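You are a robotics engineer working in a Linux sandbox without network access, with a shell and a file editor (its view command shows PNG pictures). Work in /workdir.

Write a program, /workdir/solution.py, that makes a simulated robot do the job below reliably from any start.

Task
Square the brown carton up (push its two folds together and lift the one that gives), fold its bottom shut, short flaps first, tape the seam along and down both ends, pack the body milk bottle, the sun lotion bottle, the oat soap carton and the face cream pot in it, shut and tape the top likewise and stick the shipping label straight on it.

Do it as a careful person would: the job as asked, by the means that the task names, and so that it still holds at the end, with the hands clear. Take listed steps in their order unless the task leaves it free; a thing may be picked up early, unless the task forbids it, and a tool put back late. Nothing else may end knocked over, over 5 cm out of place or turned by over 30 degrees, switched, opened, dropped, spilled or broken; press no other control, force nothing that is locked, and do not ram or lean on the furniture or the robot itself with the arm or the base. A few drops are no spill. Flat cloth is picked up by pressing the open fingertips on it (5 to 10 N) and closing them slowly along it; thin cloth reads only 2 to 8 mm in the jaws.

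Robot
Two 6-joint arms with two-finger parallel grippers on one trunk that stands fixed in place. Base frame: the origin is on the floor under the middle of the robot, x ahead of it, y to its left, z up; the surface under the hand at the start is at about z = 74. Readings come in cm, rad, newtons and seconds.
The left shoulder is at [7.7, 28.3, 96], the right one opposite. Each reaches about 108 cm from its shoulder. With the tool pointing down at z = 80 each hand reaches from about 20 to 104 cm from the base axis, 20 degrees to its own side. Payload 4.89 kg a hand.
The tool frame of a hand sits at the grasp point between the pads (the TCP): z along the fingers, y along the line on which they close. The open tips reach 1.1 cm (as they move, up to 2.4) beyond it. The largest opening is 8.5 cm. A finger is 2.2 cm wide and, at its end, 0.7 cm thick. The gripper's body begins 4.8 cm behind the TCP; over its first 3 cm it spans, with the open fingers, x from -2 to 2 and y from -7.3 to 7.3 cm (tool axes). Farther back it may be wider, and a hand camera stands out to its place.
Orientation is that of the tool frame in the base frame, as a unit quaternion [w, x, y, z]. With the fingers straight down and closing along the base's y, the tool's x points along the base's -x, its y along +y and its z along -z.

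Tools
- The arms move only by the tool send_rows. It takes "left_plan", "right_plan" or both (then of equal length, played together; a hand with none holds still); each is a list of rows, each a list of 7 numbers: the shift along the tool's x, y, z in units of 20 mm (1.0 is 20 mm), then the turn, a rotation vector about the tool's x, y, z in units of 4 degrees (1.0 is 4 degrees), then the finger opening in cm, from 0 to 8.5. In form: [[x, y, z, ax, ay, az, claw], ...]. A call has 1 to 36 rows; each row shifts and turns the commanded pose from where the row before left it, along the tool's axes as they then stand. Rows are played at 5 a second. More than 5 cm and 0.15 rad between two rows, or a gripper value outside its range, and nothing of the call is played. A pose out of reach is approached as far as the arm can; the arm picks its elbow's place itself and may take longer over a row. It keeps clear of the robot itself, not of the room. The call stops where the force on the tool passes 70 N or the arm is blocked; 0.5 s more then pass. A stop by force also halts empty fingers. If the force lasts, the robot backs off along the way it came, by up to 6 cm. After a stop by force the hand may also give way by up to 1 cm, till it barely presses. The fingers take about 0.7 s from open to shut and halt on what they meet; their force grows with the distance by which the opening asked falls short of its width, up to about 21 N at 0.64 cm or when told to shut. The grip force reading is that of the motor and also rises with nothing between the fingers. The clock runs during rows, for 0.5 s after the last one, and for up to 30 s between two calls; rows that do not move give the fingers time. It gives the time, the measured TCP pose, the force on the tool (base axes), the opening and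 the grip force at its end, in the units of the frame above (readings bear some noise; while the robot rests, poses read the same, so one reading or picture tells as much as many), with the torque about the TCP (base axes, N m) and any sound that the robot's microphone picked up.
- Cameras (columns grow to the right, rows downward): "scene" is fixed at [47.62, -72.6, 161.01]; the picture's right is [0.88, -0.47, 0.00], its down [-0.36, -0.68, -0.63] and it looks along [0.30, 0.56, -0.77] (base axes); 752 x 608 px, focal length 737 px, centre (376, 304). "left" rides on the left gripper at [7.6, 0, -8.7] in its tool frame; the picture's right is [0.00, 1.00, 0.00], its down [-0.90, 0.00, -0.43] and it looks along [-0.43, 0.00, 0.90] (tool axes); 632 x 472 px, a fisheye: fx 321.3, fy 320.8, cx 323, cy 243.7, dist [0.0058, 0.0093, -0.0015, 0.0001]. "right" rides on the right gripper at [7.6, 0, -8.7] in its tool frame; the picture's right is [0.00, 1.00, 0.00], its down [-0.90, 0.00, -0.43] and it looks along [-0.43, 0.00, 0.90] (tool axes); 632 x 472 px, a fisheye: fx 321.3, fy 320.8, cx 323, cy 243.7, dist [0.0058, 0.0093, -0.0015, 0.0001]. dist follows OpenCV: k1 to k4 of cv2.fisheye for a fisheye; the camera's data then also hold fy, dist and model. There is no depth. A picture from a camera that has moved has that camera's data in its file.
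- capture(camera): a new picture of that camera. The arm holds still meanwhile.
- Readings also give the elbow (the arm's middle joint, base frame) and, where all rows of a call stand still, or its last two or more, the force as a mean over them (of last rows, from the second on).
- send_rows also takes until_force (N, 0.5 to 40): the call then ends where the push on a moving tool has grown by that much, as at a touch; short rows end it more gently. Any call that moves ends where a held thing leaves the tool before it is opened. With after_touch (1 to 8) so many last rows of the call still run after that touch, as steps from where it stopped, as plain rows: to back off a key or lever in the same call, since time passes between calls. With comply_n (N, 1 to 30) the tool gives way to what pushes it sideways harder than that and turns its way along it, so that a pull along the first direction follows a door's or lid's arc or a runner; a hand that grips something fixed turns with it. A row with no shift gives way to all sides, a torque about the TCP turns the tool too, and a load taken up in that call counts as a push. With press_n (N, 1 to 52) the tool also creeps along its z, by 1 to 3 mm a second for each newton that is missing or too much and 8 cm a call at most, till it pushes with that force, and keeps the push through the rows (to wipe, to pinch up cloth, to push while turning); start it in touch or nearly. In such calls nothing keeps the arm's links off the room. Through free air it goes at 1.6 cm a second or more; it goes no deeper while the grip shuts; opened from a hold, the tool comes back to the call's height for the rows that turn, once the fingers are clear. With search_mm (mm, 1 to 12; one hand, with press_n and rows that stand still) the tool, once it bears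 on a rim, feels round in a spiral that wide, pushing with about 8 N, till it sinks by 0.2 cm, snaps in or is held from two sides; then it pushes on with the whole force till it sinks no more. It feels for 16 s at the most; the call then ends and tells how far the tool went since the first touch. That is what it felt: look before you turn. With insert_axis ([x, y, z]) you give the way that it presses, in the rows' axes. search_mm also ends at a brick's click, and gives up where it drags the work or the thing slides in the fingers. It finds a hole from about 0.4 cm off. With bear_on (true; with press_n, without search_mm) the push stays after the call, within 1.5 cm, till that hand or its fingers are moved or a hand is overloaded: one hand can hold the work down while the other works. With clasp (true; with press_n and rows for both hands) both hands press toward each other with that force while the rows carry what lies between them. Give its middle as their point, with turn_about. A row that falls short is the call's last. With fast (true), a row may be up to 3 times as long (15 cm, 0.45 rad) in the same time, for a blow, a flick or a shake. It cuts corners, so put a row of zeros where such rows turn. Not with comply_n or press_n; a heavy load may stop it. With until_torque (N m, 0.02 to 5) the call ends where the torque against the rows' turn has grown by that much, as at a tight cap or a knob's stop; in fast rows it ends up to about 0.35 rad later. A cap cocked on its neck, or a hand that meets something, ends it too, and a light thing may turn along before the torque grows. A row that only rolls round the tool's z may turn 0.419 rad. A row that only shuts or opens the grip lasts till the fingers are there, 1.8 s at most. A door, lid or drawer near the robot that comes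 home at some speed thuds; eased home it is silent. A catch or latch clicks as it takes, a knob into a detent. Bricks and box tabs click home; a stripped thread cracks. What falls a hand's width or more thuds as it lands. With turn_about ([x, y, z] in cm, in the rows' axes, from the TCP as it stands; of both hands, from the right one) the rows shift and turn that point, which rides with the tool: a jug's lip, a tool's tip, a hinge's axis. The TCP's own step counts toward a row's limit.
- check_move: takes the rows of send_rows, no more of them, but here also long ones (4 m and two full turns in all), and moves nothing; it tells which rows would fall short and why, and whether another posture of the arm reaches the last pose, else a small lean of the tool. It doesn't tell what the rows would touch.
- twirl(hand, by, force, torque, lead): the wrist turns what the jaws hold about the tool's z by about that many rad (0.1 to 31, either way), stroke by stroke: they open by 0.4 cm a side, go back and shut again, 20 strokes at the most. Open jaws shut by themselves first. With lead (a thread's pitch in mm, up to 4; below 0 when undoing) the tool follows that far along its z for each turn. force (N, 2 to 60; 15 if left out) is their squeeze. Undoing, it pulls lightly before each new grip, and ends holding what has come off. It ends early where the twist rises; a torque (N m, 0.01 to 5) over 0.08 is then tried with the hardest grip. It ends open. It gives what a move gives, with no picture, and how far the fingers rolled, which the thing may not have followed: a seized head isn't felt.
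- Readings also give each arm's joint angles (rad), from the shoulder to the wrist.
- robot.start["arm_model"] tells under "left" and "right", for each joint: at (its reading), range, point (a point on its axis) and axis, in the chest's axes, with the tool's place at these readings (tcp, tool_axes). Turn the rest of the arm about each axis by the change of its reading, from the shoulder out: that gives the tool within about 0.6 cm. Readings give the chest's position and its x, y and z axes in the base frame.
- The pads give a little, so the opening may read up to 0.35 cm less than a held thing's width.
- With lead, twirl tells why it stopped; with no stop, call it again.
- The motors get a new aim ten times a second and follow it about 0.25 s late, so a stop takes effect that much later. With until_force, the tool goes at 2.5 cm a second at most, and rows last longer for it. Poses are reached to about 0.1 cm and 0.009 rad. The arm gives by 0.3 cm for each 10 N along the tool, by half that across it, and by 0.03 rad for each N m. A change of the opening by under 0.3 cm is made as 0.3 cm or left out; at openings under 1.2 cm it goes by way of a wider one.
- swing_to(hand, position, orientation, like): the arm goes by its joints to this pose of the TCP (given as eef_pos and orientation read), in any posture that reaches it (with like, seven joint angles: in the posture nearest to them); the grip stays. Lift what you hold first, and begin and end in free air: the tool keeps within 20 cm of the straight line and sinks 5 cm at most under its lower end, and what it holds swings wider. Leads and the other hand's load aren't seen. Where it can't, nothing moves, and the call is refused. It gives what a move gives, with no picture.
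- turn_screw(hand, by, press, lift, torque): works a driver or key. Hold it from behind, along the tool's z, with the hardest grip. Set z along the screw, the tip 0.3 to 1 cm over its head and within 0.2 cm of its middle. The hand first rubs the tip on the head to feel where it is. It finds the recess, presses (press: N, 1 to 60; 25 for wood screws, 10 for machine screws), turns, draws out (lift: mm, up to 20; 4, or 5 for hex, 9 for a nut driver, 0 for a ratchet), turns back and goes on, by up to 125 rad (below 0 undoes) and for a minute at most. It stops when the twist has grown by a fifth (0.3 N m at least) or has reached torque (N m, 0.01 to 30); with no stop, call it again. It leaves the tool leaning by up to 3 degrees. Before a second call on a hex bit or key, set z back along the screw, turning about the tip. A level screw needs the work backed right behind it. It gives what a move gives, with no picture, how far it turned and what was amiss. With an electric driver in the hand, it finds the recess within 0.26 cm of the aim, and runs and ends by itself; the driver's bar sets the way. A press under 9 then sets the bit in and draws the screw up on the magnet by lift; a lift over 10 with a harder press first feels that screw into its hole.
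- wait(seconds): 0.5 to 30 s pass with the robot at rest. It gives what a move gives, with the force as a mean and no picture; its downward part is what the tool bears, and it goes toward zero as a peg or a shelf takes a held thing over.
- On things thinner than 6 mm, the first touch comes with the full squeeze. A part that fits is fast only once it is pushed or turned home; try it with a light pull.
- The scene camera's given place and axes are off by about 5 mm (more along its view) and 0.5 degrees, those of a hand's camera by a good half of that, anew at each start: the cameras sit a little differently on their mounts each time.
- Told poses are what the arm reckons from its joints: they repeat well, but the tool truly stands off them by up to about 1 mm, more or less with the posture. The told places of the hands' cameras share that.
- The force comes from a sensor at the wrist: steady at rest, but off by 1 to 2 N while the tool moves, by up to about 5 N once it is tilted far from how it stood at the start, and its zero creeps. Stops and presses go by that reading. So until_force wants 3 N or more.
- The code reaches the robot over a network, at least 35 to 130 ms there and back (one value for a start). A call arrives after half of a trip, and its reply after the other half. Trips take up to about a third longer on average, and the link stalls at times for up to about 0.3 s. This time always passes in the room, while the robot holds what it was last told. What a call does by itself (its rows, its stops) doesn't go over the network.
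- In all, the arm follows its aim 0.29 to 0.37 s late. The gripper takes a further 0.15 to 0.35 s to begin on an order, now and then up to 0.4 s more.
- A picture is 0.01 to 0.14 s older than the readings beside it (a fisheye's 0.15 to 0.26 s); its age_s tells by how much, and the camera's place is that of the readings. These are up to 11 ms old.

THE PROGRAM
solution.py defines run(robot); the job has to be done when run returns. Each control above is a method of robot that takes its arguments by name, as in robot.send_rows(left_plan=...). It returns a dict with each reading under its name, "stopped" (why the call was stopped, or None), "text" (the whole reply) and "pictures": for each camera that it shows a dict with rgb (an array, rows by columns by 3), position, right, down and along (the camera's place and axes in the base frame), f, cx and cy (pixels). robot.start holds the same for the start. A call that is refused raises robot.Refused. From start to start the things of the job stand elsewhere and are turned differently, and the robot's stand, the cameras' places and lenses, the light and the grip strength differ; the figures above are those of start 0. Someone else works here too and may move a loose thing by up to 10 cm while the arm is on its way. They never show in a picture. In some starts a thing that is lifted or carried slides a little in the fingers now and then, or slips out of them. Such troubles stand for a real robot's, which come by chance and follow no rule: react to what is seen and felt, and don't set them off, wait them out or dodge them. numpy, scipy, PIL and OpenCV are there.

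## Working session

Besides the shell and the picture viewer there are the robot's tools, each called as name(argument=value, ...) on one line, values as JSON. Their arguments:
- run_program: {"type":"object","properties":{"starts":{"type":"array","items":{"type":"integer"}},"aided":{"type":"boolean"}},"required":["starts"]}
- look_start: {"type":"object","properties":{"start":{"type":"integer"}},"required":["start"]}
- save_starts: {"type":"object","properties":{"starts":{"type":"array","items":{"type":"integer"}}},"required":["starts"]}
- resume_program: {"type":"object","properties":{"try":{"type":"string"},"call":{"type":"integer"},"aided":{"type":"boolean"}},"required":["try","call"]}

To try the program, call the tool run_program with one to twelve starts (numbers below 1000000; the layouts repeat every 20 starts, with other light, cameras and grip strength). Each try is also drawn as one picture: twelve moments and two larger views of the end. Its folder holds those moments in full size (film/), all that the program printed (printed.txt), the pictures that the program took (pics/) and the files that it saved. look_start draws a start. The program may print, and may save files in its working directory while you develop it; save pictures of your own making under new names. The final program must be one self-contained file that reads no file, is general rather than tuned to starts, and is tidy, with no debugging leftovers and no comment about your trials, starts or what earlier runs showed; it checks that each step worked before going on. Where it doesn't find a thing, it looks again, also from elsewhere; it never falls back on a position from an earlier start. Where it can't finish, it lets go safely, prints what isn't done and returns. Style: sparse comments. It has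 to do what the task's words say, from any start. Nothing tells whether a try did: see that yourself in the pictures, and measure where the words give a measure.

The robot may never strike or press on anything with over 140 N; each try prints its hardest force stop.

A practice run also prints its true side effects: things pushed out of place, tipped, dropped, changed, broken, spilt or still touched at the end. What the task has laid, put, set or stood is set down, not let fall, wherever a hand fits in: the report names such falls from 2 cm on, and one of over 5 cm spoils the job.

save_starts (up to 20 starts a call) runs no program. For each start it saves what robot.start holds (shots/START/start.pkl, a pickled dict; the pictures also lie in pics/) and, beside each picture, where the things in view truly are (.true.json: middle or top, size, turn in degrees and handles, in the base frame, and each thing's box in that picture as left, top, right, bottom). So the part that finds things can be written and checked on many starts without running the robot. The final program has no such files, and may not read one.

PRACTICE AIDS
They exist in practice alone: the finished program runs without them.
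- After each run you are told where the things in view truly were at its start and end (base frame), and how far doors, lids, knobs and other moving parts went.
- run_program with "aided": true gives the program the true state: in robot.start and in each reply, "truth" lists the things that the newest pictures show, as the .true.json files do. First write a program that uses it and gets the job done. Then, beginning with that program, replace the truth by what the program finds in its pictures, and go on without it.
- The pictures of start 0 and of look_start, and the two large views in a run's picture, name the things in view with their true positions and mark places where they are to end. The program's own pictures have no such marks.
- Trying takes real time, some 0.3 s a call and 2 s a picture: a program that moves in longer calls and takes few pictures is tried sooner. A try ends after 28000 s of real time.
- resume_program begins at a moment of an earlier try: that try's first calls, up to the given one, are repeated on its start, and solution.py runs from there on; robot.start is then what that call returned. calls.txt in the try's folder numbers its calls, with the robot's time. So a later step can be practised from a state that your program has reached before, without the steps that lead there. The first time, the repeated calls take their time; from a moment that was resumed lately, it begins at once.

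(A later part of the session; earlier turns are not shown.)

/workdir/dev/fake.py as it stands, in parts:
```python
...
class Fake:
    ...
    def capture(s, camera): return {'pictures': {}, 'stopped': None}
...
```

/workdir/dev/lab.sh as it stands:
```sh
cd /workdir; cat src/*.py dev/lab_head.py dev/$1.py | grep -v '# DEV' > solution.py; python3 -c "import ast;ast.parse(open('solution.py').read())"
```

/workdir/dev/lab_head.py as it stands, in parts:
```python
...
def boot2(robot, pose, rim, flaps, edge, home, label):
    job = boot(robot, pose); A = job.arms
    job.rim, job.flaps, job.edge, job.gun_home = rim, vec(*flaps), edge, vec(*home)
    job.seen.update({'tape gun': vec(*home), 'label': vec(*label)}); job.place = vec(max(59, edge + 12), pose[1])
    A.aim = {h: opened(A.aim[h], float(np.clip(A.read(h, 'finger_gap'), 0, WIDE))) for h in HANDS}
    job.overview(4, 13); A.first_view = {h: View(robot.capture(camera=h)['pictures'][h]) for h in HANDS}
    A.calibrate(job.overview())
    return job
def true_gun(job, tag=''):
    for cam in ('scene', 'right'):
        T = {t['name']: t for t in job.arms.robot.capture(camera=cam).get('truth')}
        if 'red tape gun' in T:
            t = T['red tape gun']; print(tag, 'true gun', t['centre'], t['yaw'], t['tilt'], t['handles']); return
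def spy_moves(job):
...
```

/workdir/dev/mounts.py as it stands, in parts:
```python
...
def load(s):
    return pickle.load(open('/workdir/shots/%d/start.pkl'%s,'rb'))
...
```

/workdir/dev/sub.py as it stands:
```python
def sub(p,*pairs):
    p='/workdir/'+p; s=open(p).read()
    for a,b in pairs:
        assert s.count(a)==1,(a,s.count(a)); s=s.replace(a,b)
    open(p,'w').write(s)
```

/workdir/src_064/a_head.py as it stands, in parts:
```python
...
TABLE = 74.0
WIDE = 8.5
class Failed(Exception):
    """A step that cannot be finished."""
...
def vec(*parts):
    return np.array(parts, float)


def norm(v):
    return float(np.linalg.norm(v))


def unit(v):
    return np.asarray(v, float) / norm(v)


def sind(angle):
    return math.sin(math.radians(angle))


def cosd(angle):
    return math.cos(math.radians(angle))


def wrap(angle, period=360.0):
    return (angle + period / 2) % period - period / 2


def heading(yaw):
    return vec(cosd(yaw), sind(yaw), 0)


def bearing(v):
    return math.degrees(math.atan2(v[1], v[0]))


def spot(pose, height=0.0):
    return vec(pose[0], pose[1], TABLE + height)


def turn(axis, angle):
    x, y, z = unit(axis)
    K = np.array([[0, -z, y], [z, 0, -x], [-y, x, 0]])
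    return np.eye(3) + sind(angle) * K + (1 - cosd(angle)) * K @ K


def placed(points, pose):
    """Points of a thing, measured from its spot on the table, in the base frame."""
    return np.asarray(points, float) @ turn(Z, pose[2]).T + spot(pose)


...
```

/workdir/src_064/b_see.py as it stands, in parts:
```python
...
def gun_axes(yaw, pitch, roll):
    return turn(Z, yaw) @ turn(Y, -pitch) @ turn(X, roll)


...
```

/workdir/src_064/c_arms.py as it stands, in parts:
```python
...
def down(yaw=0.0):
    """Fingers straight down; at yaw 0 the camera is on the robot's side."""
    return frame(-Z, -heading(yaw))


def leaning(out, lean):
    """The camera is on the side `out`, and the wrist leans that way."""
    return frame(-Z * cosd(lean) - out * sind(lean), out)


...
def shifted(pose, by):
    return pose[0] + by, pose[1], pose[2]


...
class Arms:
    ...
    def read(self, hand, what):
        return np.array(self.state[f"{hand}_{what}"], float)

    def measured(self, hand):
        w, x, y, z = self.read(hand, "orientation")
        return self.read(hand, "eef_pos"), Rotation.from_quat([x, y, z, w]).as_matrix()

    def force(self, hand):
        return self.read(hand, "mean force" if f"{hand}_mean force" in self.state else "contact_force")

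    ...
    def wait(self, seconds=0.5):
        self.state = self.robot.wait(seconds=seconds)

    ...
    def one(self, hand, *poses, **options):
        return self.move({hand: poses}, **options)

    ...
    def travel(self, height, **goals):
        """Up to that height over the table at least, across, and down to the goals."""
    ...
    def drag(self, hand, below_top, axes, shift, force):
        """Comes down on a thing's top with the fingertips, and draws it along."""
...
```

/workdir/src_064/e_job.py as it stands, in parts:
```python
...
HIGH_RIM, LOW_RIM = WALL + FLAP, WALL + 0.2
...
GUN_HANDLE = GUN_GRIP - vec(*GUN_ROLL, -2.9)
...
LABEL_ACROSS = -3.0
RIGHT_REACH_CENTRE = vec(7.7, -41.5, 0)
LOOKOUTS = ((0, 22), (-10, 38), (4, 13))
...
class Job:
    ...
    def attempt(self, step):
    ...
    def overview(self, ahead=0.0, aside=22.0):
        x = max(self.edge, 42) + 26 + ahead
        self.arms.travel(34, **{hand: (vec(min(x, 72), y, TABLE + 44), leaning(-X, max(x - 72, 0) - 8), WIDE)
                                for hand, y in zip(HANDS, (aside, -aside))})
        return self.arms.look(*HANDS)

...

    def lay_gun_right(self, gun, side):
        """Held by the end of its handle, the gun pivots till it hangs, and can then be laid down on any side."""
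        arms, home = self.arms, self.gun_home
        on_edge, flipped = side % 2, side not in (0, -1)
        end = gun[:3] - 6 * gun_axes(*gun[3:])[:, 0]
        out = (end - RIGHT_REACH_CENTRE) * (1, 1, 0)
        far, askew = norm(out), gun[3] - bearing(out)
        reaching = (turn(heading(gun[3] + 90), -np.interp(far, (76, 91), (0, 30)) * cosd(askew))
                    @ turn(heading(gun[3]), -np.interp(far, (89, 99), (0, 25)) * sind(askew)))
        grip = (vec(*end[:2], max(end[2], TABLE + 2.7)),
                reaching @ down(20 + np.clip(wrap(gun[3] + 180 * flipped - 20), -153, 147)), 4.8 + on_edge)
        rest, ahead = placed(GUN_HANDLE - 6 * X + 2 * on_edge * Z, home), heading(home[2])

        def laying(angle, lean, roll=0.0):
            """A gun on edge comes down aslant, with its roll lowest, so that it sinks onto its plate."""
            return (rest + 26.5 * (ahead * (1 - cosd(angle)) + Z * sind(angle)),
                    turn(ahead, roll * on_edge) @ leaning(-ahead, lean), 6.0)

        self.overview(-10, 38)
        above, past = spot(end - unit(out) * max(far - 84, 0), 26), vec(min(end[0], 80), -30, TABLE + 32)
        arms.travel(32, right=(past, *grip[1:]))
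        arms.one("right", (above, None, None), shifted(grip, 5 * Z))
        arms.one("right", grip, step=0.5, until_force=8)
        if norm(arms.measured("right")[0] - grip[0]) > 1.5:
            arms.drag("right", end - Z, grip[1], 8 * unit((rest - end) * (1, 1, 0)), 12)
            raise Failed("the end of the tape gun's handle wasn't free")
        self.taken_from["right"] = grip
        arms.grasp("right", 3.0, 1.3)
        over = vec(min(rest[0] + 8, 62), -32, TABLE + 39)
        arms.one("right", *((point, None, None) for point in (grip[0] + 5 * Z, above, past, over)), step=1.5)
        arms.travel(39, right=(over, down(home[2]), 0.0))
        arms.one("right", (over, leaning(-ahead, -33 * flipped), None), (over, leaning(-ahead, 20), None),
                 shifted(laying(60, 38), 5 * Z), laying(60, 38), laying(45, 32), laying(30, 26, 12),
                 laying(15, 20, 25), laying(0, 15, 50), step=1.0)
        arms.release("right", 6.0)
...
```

resume_program(try="065_start260", call=155, aided=true)

```text
start 260: the program ran to its end; ended at 411 s after 55 calls; force stops 0; side effects: none; picture: runs/067_start260/film.png
truly, at the start (base frame, cm): brown carton middle [74.5, 5.7, 74.2], turned -61.0 degrees; body milk bottle middle [78.8, 45.1, 75.7], turned -87.0 degrees; brown carton inside top [70.6, 3.5, 81.8], turned -61.0 degrees; sun lotion bottle middle [79.3, 36.7, 75.7], turned -87.0 degrees; oat soap carton middle [64.8, 44.4, 75.9], turned -87.0 degrees; face cream pot middle [65.2, 36.0, 76.4], turned -87.0 degrees; shipping label middle [73.2, -47.4, 81.5], turned -62.0 degrees; brown carton front bottom flap middle [66.8, 1.3, 74.2], turned to 0.0 degrees (shut 90.0, open 0.0); brown carton back bottom flap middle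 [74.1, -11.8, 75.1], turned to 0.0 degrees (shut 90.0, open 0.0); brown carton left bottom flap middle [65.4, 4.6, 74.8], turned to 0.0 degrees (shut 90.0, open 0.0); brown carton back wall middle [81.9, -7.4, 75.1], turned to 178.0 degrees (shut 90.0, open 0.0); brown carton left wall middle [72.8, 8.7, 74.8], turned to 2.0 degrees (shut 90.0, open 0.0); yellow kit tray middle [72.5, 40.6, 74.9], turned -87.0 degrees; red tape gun middle [79.0, -26.9, 76.9], turned -9.0 degrees; brown carton front top flap middle [82.2, 10.0, 74.2], turned to 0.0 degrees (shut 90.0, open 0.0); brown carton left top flap middle [80.2, 12.9, 74.8], turned to 0.0 degrees (shut 90.0, open 0.0)
truly, at the end (base frame, cm): brown carton middle [60.7, -6.8, 86.6], turned -20.0 degrees; body milk bottle middle [78.8, 45.1, 75.7], turned -87.0 degrees; brown carton inside top [63.3, 0.4, 91.1], turned -20.0 degrees; sun lotion bottle middle [79.3, 36.7, 75.7], turned -87.0 degrees; oat soap carton middle [64.8, 44.4, 75.9], turned -87.0 degrees; face cream pot middle [65.2, 36.0, 76.4], turned -87.0 degrees; shipping label middle [73.2, -47.4, 81.5], turned -62.0 degrees; red tape gun middle [68.4, -34.0, 76.7], turned 11.0 degrees; label feeder middle [75.4, -46.2, 77.7], turned -62.0 degrees; brown carton front top flap middle [60.7, -6.8, 77.8], turned to 0.6 degrees (shut 90.0, open 0.0); brown carton front bottom flap middle [62.0, -3.2, 91.7], turned to 90.2 degrees (shut 90.0, open 0.0); brown carton right top flap middle [74.1, -3.5, 78.2], turned to 0.0 degrees (shut 90.0, open 0.0); brown carton right wall middle [74.1, -3.5, 86.6], turned to 87.6 degrees (shut 90.0, open 0.0); brown carton right bottom flap middle [70.5, -2.1, 91.3], turned to 90.4 degrees (shut 90.0, open 0.0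); brown carton left bottom flap middle [56.6, 2.6, 91.3], turned to 90.0 degrees (shut 90.0, open 0.0); brown carton left top flap middle [53.0, 4.1, 78.2], turned to 0.2 degrees (shut 90.0, open 0.0)
truly, parts that move: brown carton front bottom flap turns from 90 (shut) to 0 (open) degrees: 0 at the start, 0 to 90.3 on the way, 90.2 at the end; brown carton back bottom flap turns from 90 (shut) to 0 (open) degrees: 0 at the start, 0 to 90.3 on the way, 90.3 at the end; brown carton left bottom flap turns from 90 (shut) to 0 (open) degrees: 0 at the start, -0.1 to 147.3 on the way, 90 at the end; brown carton back wall turns from 90 (shut) to 0 (open) degrees: 178 at the start, 45 to 178 on the way, 92.4 at the end; brown carton left wall turns from 90 (shut) to 0 (open) degrees: 2 at the start, 2 to 135 on the way, 87.6 at the end; brown carton front top flap turns from 90 (shut) to 0 (open) degrees: 0 at the start, -0.4 to 1.3 on the way, 0.6 at the end; brown carton left top flap turns from 90 (shut) to 0 (open) degrees: 0 at the start, 0 to 0.3 on the way, 0.2 at the end; brown carton back top flap turns from 90 (shut) to 0 (open) degrees: 0 at the start, 0 to 2.6 on the way, 1.6 at the end
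 84.  ] [-0.18  0.16  0.    2.27  2.43  1.59 -3.06]
  lay_gun_right 1037 None ['row 1 (row 1: joint 6 at its end (1 is at the shoulder); short by 2.2 cm and 0.035 rad)'] [ 49.9  -37.03  83.7 ] [-0.18  0.17  0.    2.28  2.44  1.59 -3.06]
  lay_gun_right 1038 None ['row 5 (row 5: joint 6 at its end (1 is at the shoulder); short by 0.6 cm and 0.017 rad)'] [ 49.93 -37.04  81.79] [-0.18  0.21  0.    2.29  2.51  1.59 -3.06]
  lay_gun_right 1038 None ['row 3 (row 3: joint 6 at its end (1 is at the shoulder); short by 0.5 cm and 0.017 rad)'] [ 49.94 -37.04  80.9 ] [-0.18  0.24  0.    2.3   2.54  1.59 -3.06]
  lay_gun_right 1038 None ['row 3 (row 3: joint 6 at its end (1 is at the shoulder); short by 0.6 cm and 0.017 rad)'] [ 49.95 -37.12  79.97] [-0.18  0.26  0.    2.31  2.57  1.59 -3.05]
  lay_gun_right 1038 None ['row 2 (row 2: joint 6 at its end (1 is at the shoulder); short by 0.5 cm and 0.017 rad)'] [ 49.97 -37.1   79.48] [-0.18  0.28  0.    2.31  2.59  1.59 -3.05]
  lay_gun_right 1038 None ['row 2 (row 2: joint 6 at its end (1 is at the shoulder); short by 0.6 cm and 0.017 rad)'] [ 49.96 -37.11  79.1 ] [-0.18  0.28  0.    2.31  2.6   1.6  -3.05]
  lay_gun_right 1038 stopped in row 3 (right hand): the force on the tool changed by as much as was asked; the  ['row 2 (row 2: joint 6 at its end (1 is at the shoulder); short by 0.5 cm and 0.017 rad)'] [ 49.97 -37.14  79.09] [-0.18  0.29  0.    2.31  2.6   1.6  -3.05]
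  drag 524 None ['row 1 (row 1: joint 6 at its end (1 is at the shoulder); short by 1.0 cm and 0.017 rad)'] [ 49.98 -37.21  80.89] [-0.18  0.24  0.    2.3   2.54  1.59 -3.06]
  drag 524 None ['row 1 (row 1: joint 6 at its end (1 is at the shoulder); short by 2.4 cm and 0.052 rad)'] [ 49.93 -37.21  82.28] [-0.18  0.2   0.    2.29  2.49  1.59 -3.06]
  drag 525 None ['row 4 (row 4: joint 6 at its end (1 is at the shoulder); short by 0.6 cm and 0.017 rad)'] [ 49.95 -37.2   80.82] [-0.18  0.24  0.    2.3   2.54  1.59 -3.06]
  drag 525 None ['row 3 (row 3: joint 6 at its end (1 is at the shoulder); short by 0.6 cm and 0.017 rad)'] [ 49.93 -37.19  79.91] [-0.18  0.26  0.    2.31  2.57  1.59 -3.06]
  drag 525 stopped in row 2 (right hand): the force on the tool changed by as much as was asked; the  ['row 2 (row 2: joint 6 at its end (1 is at the shoulder); short by 0.5 cm and 0.017 rad)'] [ 49.94 -37.2   79.8 ] [-0.18  0.27  0.    2.31  2.57  1.59 -3.06]
the end of the tape gun's handle wasn't free
 true gun [68.4, -34.0, 76.7] 11.0 176 [[58.9, -34.0, 76.1]]
```

```bash
cd /workdir && head -8 runs/067_start260/printed.txt | cut -c1-260; python3 -c "
import pickle
m=pickle.load(open('/workdir/shots/0/start.pkl','rb'))['arm_model']['right']
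print(m['range'],m['point'][0])"; for s in 261 266; do paste <(grep capture runs/065_start$s/calls.txt | awk '{print $1}') <(ls runs/065_start$s/pics | grep png | grep -v ^000) | sed -n '19,110p' | tr '\t\n' ': ' | sed 's/.png//g;s/_left/l/g;s/_right/r/g'; echo; done
```

```text
gun [ 55.59 -36.77  75.88  12.2    7.16 182.56]
 true gun [62.2, -37.1, 76.7] 12.0 175 [[52.7, -37.4, 75.8]]
  lay_gun_right 1037 None ['row 3 (row 3: joint 6 at its end (1 is at the shoulder); short by 1.0 cm and 0.0 rad)'] [ 49.75 -35.17 102.1 ] [-0.15 -0.12  0.    2.    1.88  1.58 -3.06]
  lay_gun_right 1037 None ['row 2 (row 2: joint 6 at its end (1 is at the shoulder); short by 1.8 cm and 0.017 rad)'] [ 49.82 -35.64  98.67] [-0.16 -0.09  0.    2.06  1.97  1.58 -3.06]
  lay_gun_right 1037 None ['row 2 (row 2: joint 6 at its end (1 is at the shoulder); short by 2.0 cm and 0.017 rad)'] [ 49.82 -36.12  94.89] [-0.17 -0.04  0.    2.13  2.08  1.59 -3.06]
  lay_gun_right 1037 None ['row 2 (row 2: joint 6 at its end (1 is at the shoulder); short by 1.8 cm and 0.017 rad)'] [ 49.84 -36.37  91.36] [-0.17  0.01  0.    2.18  2.19  1.59 -3.06]
  lay_gun_right 1037 None ['row 2 (row 2: joint 6 at its end (1 is at the shoulder); short by 2.5 cm and 0.017 rad)'] [ 49.83 -36.57  89.02] [-0.18  0.05  0.    2.22  2.27  1.59 -3.06]
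[[-2.96706, 2.96706], [-1.65806, 1.95477], [0.0, 0.0], [0.03491, 2.86234], [-1.15192, 4.76475], [-2.96706, 2.96706], [-3.05433, 3.05433]] [6.0, -42.0, 0.0]
97:123r 102:129r 110:138l 113:142l 143:176l 144:177r 147:180l 148:181r 151:185l 152:186r 162:197l 163:198r 173:209l 174:210r 182:219l 183:220r 186:223l 189:226l 203:241l 206:244l 207:245r 210:248l 213:252l 227:267l 230:270l 231:271r 239:280l 242:283l 256:298l 259:301l 260:302r 263:305l 266:308l 280:323l 283:326l 284:327r 302:347l 303:348r 313:359l 314:360r 317:363r 322:368r 330:377l 362:410l 363:411r 366:414l 367:415r 370:419l 371:420r 374:423r 377:426r 380:429l 381:430r 396:446l 397:447r 400:450r 403:453r 406:456l 407:457r 411:462r 418:469l 442:494l 445:497l 446:498r 
91:119l 92:120r 109:141l 110:142r 113:145r 118:151r 126:160l 129:163l 163:201l 164:202r 167:205l 168:206r 171:210l 172:211r 183:223l 184:224r 195:236l 196:237r 204:245l 205:246r 208:250l 211:253l 225:268l 228:271l 229:272r 232:275l 235:278l 249:293l 252:296l 253:297r 261:306l 264:309l 278:324l 281:327l 282:328r 285:331l 288:334l 302:349l 305:352l 306:353r 324:373l 325:374r 335:385l 336:386r 339:389r 344:394r 356:407l 357:408r 360:411r 363:414r 366:417l 367:418r 385:437l 386:438r 389:441r 392:444r 395:447l 396:448r 410:463l 411:464r 414:468r 417:471r 420:474l 421:475r 424:478r 429:483r 437:492l 440:495l 470:526l 471:527r 474:530l 475:531r 478:534l 479:535r 483:539r 490:547l 514:571l 517:575l 518:576r 
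```

```bash
cd /workdir && python3 - <<'EOF'
exec(open('dev/sub.py').read())
sub('src/e_job.py',
('''    def lay_gun_right(self, gun, side):
        """Held by the end of its handle, the gun pivots till it hangs, and can then be laid down on any side."""
        arms, home = self.arms, self.gun_home
        on_edge, flipped = side % 2, side not in (0, -1)
        end = gun[:3] - 6 * gun_axes(*gun[3:])[:, 0]
        out = (end - RIGHT_REACH_CENTRE) * (1, 1, 0)
        far, askew = norm(out), gun[3] - bearing(out)
        reaching = (turn(heading(gun[3] + 90), -np.interp(far, (76, 91), (0, 30)) * cosd(askew))
                    @ turn(heading(gun[3]), -np.interp(far, (89, 99), (0, 25)) * sind(askew)))
        grip = (vec(*end[:2], max(end[2], TABLE + 2.7)),
                reaching @ down(20 + np.clip(wrap(gun[3] + 180 * flipped - 20), -153, 147)), 4.8 + on_edge)
        rest, ahead = placed(GUN_HANDLE - 6 * X + 2 * on_edge * Z, home), heading(home[2])

        def laying(angle, lean, roll=0.0):
            """A gun on edge comes down aslant, with its roll lowest, so that it sinks onto its plate."""
            return (rest + 26.5 * (ahead * (1 - cosd(angle)) + Z * sind(angle)),
                    turn(ahead, roll * on_edge) @ leaning(-ahead, lean), 6.0)

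        self.overview(-10, 38)
        above, past = spot(end - unit(out) * max(far - 84, 0), 26), vec(min(end[0], 80), -30, TABLE + 32)
        arms.travel(32, right=(past, *grip[1:]))
        arms.one("right", (above, None, None), shifted(grip, 5 * Z))
        arms.one("right", grip, step=0.5, until_force=8)
        if norm(arms.measured("right")[0] - grip[0]) > 1.5:
            arms.drag("right", end - Z, grip[1], 8 * unit((rest - end) * (1, 1, 0)), 12)
            raise Failed("the end of the tape gun's handle wasn't free")
''','''    def drag_gun(self, gun, way):
        """Draws the gun along by its roll, which keeps other things farthest off."""
        roll, axes = gun[:3] - gun_axes(*gun[3:]) @ (GUN_HANDLE * (1, 1, 0)), down(np.clip(bearing(-way), -130, 130))
        self.arms.travel(self.rim + 13, right=(roll + 14 * Z, axes, 1.5))
        self.arms.drag("right", roll, axes, 6 * way, 18)

    def lay_gun_right(self, gun, side):
        """Held by the end of its handle, the gun pivots till it hangs, and can then be laid down on any side."""
        arms, home = self.arms, self.gun_home
        on_edge, flipped = side % 2, side not in (0, -1)
        end = gun[:3] - 6 * gun_axes(*gun[3:])[:, 0]
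        out = (end - RIGHT_REACH_CENTRE) * (1, 1, 0)
        far, askew = norm(out), gun[3] - bearing(out)
        reaching = (turn(heading(gun[3] + 90), -np.interp(far, (76, 91), (0, 30)) * cosd(askew))
                    @ turn(heading(gun[3]), -np.interp(far, (89, 99), (0, 25)) * sind(askew)))
        wanted = 15 + wrap(gun[3] + 180 * flipped - 15)
        yaw = np.clip(wanted, -133, 170 + min(bearing(end - RIGHT_SHOULDER), -3))  # the wrist's range
        grip = (vec(*end[:2], max(end[2], TABLE + 2.7)), reaching @ down(yaw),
                min(4.8 + on_edge + 0.05 * abs(wanted - yaw), WIDE))
        rest, ahead = placed(GUN_HANDLE - 6 * X + 2 * on_edge * Z, home), heading(home[2])

        def laying(angle, lean, roll=0.0):
            """A gun on edge comes down aslant, with its roll lowest, so that it sinks onto its plate."""
            return (rest + 26.5 * (ahead * (1 - cosd(angle)) + Z * sind(angle)),
                    turn(ahead, roll * on_edge) @ leaning(-ahead, lean), 6.0)

        self.overview(-10, 38)
        above, past = spot(end - unit(out) * max(far - 84, 0), 26), vec(min(end[0], 80), -30, TABLE + 32)
        with contextlib.suppress(Failed):
            arms.travel(32, right=(past, *grip[1:]))
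            arms.one("right", (above, None, None), shifted(grip, 5 * Z))
            arms.one("right", grip, step=0.5, until_force=8)
        if norm(arms.measured("right")[0] - grip[0]) > 1.5:
            self.drag_gun(gun, unit((rest - end) * (1, 1, 0)))
            raise Failed("the end of the tape gun's handle wasn't free")
'''),
('''RIGHT_REACH_CENTRE = vec(7.7, -41.5, 0)''','''RIGHT_SHOULDER, RIGHT_REACH_CENTRE = vec(7.7, -28.3, 0), vec(7.7, -41.5, 0)'''))
EOF
awk 'length>120' src/*.py
cat >> dev/lab_head.py <<'EOF'
def recover(job):
    A = job.arms; spy_moves(job); see = job.see_fallen_gun; one = A.one
    def see2():
        g = see(); print('gun', g); true_gun(job); return g
    def spy(hand, *poses, **k):
        r = one(hand, *poses, **k)
        if 'until_force' in k:
            A.wait(); print('  goal', poses[-1][0], 'at', A.measured(hand)[0], 'F', A.force(hand), r); A.robot.capture(camera='scene')
        return r
    job.see_fallen_gun = see2; A.one = spy
    try: job.attempt(job.fetch_gun)
    except Failed as e: print('FAILED', e)
EOF
cat > dev/lab4.py <<'EOF'
def run(robot):
    recover(boot2(robot, (58.2, 0.0, 160), HIGH_RIM, (90, 90, 50, 50), 42, (72.4, -20.6, 3), (63.2, -39.1, -25)))
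EOF
cat > dev/lab5.py <<'EOF'
def run(robot):
    recover(boot2(robot, (63.5, 0.0, 160), HIGH_RIM, (90, 90, 90, 90), 49, (82.5, -26.7, -9), (73.2, -47.4, 28)))
EOF
dev/lab.sh lab4
```

```text
(no output)
```

resume_program(try="065_start265", call=110, aided=true)

```text
start 265: the program ran to its end; ended at 338 s after 55 calls; force stops 0; side effects: none; picture: runs/068_start265/film.png
truly, at the start (base frame, cm): body milk bottle middle [62.4, 37.9, 75.7], turned 120.0 degrees; brown carton inside top [60.0, 14.7, 81.8], turned -110.0 degrees; sun lotion bottle middle [58.2, 45.1, 75.7], turned 120.0 degrees; oat soap carton middle [74.6, 44.9, 75.9], turned 120.0 degrees; face cream pot middle [70.4, 52.1, 76.4], turned 120.0 degrees; shipping label middle [63.2, -39.1, 81.5], turned -115.0 degrees; brown carton back wall middle [59.0, -0.9, 75.1], turned to 178.0 degrees (shut 90.0, open 0.0); brown carton back bottom flap middle [50.6, 2.2, 75.1], turned to 0.0 degrees (shut 90.0, open 0.0); brown carton right wall middle [57.8, -4.2, 74.4], turned to 2.0 degrees (shut 90.0, open 0.0); brown carton right bottom flap middle [49.8, -1.2, 74.4], turned to -0.0 degrees (shut 90.0, open 0.0); brown carton back top flap middle [67.3, -3.9, 75.1], turned to 0.0 degrees (shut 90.0, open 0.0); brown carton right top flap middle [65.7, -7.1, 74.4], turned to -0.0 degrees (shut 90.0, open 0.0); brown carton left bottom flap middle [57.4, 19.4, 74.8], turned to 0.0 degrees (shut 90.0, open 0.0); yellow kit tray middle [66.0, 44.8, 74.9], turned 120.0 degrees; brown carton front bottom flap middle [55.9, 16.3, 74.2], turned to 0.0 degrees (shut 90.0, open 0.0); brown carton left wall middle [65.4, 16.5, 74.8], turned to 2.0 degrees (shut 90.0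, open 0.0)
truly, at the end (base frame, cm): brown carton middle [55.6, -7.2, 86.6], turned -20.0 degrees; body milk bottle middle [62.4, 37.9, 75.7], turned 120.0 degrees; brown carton inside top [58.2, 0.0, 91.1], turned -20.0 degrees; sun lotion bottle middle [58.2, 45.1, 75.7], turned 120.0 degrees; oat soap carton middle [74.6, 44.9, 75.9], turned 120.0 degrees; face cream pot middle [70.4, 52.1, 76.4], turned 120.0 degrees; shipping label middle [63.2, -39.1, 81.5], turned -115.0 degrees; label feeder middle [65.5, -40.2, 77.7], turned -115.0 degrees; brown carton back bottom flap middle [60.4, 4.1, 94.0], turned to 53.3 degrees (shut 90.0, open 0.0); red tape gun middle [68.2, -21.8, 76.9], turned 17.0 degrees; brown carton front bottom flap middle [56.7, -4.3, 94.0], turned to 53.2 degrees (shut 90.0, open 0.0); brown carton right bottom flap middle [65.5, -2.5, 91.3], turned to 90.2 degrees (shut 90.0, open 0.0); brown carton right wall middle [69.1, -3.9, 86.6], turned to 87.4 degrees (shut 90.0, open 0.0); brown carton back wall middle [61.5, 7.0, 86.6], turned to 92.6 degrees (shut 90.0, open 0.0); brown carton left bottom flap middle [51.6, 2.3, 91.3], turned to 89.6 degrees (shut 90.0, open 0.0); brown carton front top flap middle [55.7, -7.1, 77.8], turned to 1.5 degrees (shut 90.0, open 0.0)
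truly, parts that move: brown carton back wall turns from 90 (shut) to 0 (open) degrees: 178 at the start, 92.6 to 178 on the way, 92.6 at the end; brown carton back bottom flap turns from 90 (shut) to 0 (open) degrees: 0 at the start, 0 to 53.3 on the way, 53.3 at the end; brown carton right wall turns from 90 (shut) to 0 (open) degrees: 2 at the start, 2 to 87.4 on the way, 87.4 at the end; brown carton right bottom flap turns from 90 (shut) to 0 (open) degrees: -0 at the start, -0 to 90.2 on the way, 90.2 at the end; brown carton back top flap turns from 90 (shut) to 0 (open) degrees: 0 at the start, 0 to 1.4 on the way, 1.4 at the end; brown carton right top flap turns from 90 (shut) to 0 (open) degrees: -0 at the start, -0 to 0.1 on the way, 0.1 at the end; brown carton left bottom flap turns from 90 (shut) to 0 (open) degrees: 0 at the start, 0 to 89.6 on the way, 89.6 at the end; brown carton front bottom flap turns from 90 (shut) to 0 (open) degrees: 0 at the start, 0 to 53.2 on the way, 53.2 at the end
gun [ 63.78 -31.27  76.58  17.43   0.3   -2.09]
 true gun [69.0, -27.7, 76.9] 17.0 0 [[60.6, -32.1, 76.9]]
  spy 1407 stopped in row 5 (right hand): the force on the tool changed by as much as was asked; the  [] [ 58.26 -33.37  80.84] [-0.09  0.39  0.    2.06  2.46  1.58 -0.39]
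  goal [ 58.05 -33.07  76.7 ] at [ 58.19 -33.22  80.87] F [1.09 0.26 4.39] False
  spy 1407 stopped in row 11 (right hand): the force on the tool changed by as much as was asked; the [] [ 72.26 -25.79  82.29] [0.04 0.65 0.   1.56 2.2  1.57 1.47]
  goal [ 72.35 -26.01  78.97] at [ 72.27 -25.79  82.29] F [-0.06  0.43  1.13] False
Trying again: the end of the tape gun's handle wasn't free
gun [ 63.12 -25.47  76.35  17.9    1.02  -2.6 ]
 true gun [68.2, -21.8, 76.9] 17.0 0 [[59.8, -26.3, 76.9]]
```

```bash
cd /workdir && dev/lab.sh lab5
```

```text
(no output)
```

resume_program(try="065_start260", call=155, aided=true)

```text
start 260: the program ran to its end; ended at 432 s after 52 calls; force stops 0; side effects: none; picture: runs/069_start260/film.png
truly, at the start (base frame, cm): brown carton middle [74.5, 5.7, 74.2], turned -61.0 degrees; body milk bottle middle [78.8, 45.1, 75.7], turned -87.0 degrees; brown carton inside top [70.6, 3.5, 81.8], turned -61.0 degrees; sun lotion bottle middle [79.3, 36.7, 75.7], turned -87.0 degrees; oat soap carton middle [64.8, 44.4, 75.9], turned -87.0 degrees; face cream pot middle [65.2, 36.0, 76.4], turned -87.0 degrees; shipping label middle [73.2, -47.4, 81.5], turned -62.0 degrees; brown carton front bottom flap middle [66.8, 1.3, 74.2], turned to 0.0 degrees (shut 90.0, open 0.0); brown carton back bottom flap middle [74.1, -11.8, 75.1], turned to 0.0 degrees (shut 90.0, open 0.0); brown carton left bottom flap middle [65.4, 4.6, 74.8], turned to 0.0 degrees (shut 90.0, open 0.0); brown carton back wall middle [81.9, -7.4, 75.1], turned to 178.0 degrees (shut 90.0, open 0.0); brown carton left wall middle [72.8, 8.7, 74.8], turned to 2.0 degrees (shut 90.0, open 0.0); yellow kit tray middle [72.5, 40.6,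 74.9], turned -87.0 degrees; red tape gun middle [79.0, -26.9, 76.9], turned -9.0 degrees; brown carton front top flap middle [82.2, 10.0, 74.2], turned to 0.0 degrees (shut 90.0, open 0.0); brown carton left top flap middle [80.2, 12.9, 74.8], turned to 0.0 degrees (shut 90.0, open 0.0)
truly, at the end (base frame, cm): brown carton middle [60.7, -6.8, 86.6], turned -20.0 degrees; body milk bottle middle [78.8, 45.1, 75.7], turned -87.0 degrees; brown carton inside top [63.3, 0.4, 91.1], turned -20.0 degrees; sun lotion bottle middle [79.3, 36.7, 75.7], turned -87.0 degrees; oat soap carton middle [64.8, 44.4, 75.9], turned -87.0 degrees; face cream pot middle [65.2, 36.0, 76.4], turned -87.0 degrees; shipping label middle [73.2, -47.9, 81.5], turned -59.0 degrees; label feeder middle [75.3, -46.6, 77.7], turned -59.0 degrees; red tape gun middle [78.4, -26.8, 76.9], turned -9.0 degrees; brown carton back bottom flap middle [65.1, 3.8, 91.7], turned to 90.3 degrees (shut 90.0, open 0.0); brown carton back wall middle [66.4, 7.4, 86.6], turned to 92.4 degrees (shut 90.0, open 0.0); brown carton right bottom flap middle [70.5, -2.1, 91.3], turned to 90.4 degrees (shut 90.0, open 0.0); brown carton left bottom flap middle [56.6, 2.6, 91.3], turned to 90.0 degrees (shut 90.0, open 0.0); brown carton front bottom flap middle [62.0, -3.2, 91.7], turned to 90.2 degrees (shut 90.0, open 0.0); brown carton right wall middle [74.1, -3.5, 86.6], turned to 87.6 degrees (shut 90.0, open 0.0); brown carton left wall middle [53.0, 4.1, 86.6], turned to 87.6 degrees (shut 90.0, open 0.0)
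truly, parts that move: brown carton front bottom flap turns from 90 (shut) to 0 (open) degrees: 0 at the start, 0 to 90.2 on the way, 90.2 at the end; brown carton back bottom flap turns from 90 (shut) to 0 (open) degrees: 0 at the start, 0 to 90.3 on the way, 90.3 at the end; brown carton left bottom flap turns from 90 (shut) to 0 (open) degrees: 0 at the start, 0 to 90 on the way, 90 at the end; brown carton back wall turns from 90 (shut) to 0 (open) degrees: 178 at the start, 92.4 to 178 on the way, 92.4 at the end; brown carton left wall turns from 90 (shut) to 0 (open) degrees: 2 at the start, 2 to 87.6 on the way, 87.6 at the end; brown carton front top flap turns from 90 (shut) to 0 (open) degrees: 0 at the start, 0 to 0.6 on the way, 0.6 at the end; brown carton left top flap turns from 90 (shut) to 0 (open) degrees: 0 at the start, 0 to 0.2 on the way, 0.2 at the end; brown carton right bottom flap turns from 90 (shut) to 0 (open) degrees: 90.4 at the start, 90.4 to 90.4 on the way, 90.4 at the end
gun [ 55.97 -36.87  76.17  13.29   5.08 179.45]
 true gun [62.2, -37.1, 76.7] 12.0 175 [[52.7, -37.4, 75.8]]
  goal [ 50.15 -38.25  76.7 ] at [ 50.22 -38.24  76.81] F [-0.17 -0.04  1.25] True
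gun [ 72.51 -27.86  76.42  -7.22   0.48  -7.25]
 true gun [78.4, -26.8, 76.9] -9.0 0 [[68.9, -27.1, 76.9]]
```

```bash
cd /workdir && awk 'length>120' src/*.py; cat dev/build.sh; dev/build.sh final; wc solution.py; cp solution.py dev/final_070.py; rm -rf src_070; cp -r src src_070; diff dev/final_064.py solution.py; python3 -m pyflakes solution.py; ls
```

```text
#!/bin/bash
# usage: build.sh final | dev [stop_after [try step]]
cd /workdir
if [ "$1" = final ]; then cat src/*.py | grep -v '# DEV' > solution.py; exit; fi
n=$(cat src/[a-d]*.py | wc -l)
cat src/*.py dev/probe.py | sed "s/JOB_OFFSET/$n/" > solution.py
[ -n "$2" ] && [ "$2" != - ] && sed -i "s/^STOP_AFTER = None/STOP_AFTER = $2/" solution.py
if [ -n "$3" ]; then d=$(ls -d runs/$3* | head -1); echo "RESUME = '$(cat $d/state_$(printf %02d $4).txt)'" >> solution.py; echo $d; grep "^STEP $4 " $d/log.txt; fi
python3 -c "import ast;ast.parse(open('solution.py').read())"
 1360  8279 67443 solution.py
604c604
< RIGHT_REACH_CENTRE = vec(7.7, -41.5, 0)
---
> RIGHT_SHOULDER, RIGHT_REACH_CENTRE = vec(7.7, -28.3, 0), vec(7.7, -41.5, 0)
1015a1016,1021
>     def drag_gun(self, gun, way):
>         """Draws the gun along by its roll, which keeps other things farthest off."""
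>         roll, axes = gun[:3] - gun_axes(*gun[3:]) @ (GUN_HANDLE * (1, 1, 0)), down(np.clip(bearing(-way), -130, 130))
>         self.arms.travel(self.rim + 13, right=(roll + 14 * Z, axes, 1.5))
>         self.arms.drag("right", roll, axes, 6 * way, 18)
> 
1025,1026c1031,1034
<         grip = (vec(*end[:2], max(end[2], TABLE + 2.7)),
<                 reaching @ down(20 + np.clip(wrap(gun[3] + 180 * flipped - 20), -153, 147)), 4.8 + on_edge)
---
>         wanted = 15 + wrap(gun[3] + 180 * flipped - 15)
>         yaw = np.clip(wanted, -133, 170 + min(bearing(end - RIGHT_SHOULDER), -3))  # the wrist's range
>         grip = (vec(*end[:2], max(end[2], TABLE + 2.7)), reaching @ down(yaw),
>                 min(4.8 + on_edge + 0.05 * abs(wanted - yaw), WIDE))
1036,1038c1044,1047
<         arms.travel(32, right=(past, *grip[1:]))
<         arms.one("right", (above, None, None), shifted(grip, 5 * Z))
<         arms.one("right", grip, step=0.5, until_force=8)
---
>         with contextlib.suppress(Failed):
>             arms.travel(32, right=(past, *grip[1:]))
>             arms.one("right", (above, None, None), shifted(grip, 5 * Z))
>             arms.one("right", grip, step=0.5, until_force=8)
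1040c1049
<             arms.drag("right", end - Z, grip[1], 8 * unit((rest - end) * (1, 1, 0)), 12)
---
>             self.drag_gun(gun, unit((rest - end) * (1, 1, 0)))
dev
pics
runs
shots
solution.py
src
src_041
src_048
src_057
src_064
src_070
start0
view
python3.13: No module named pyflakes
```

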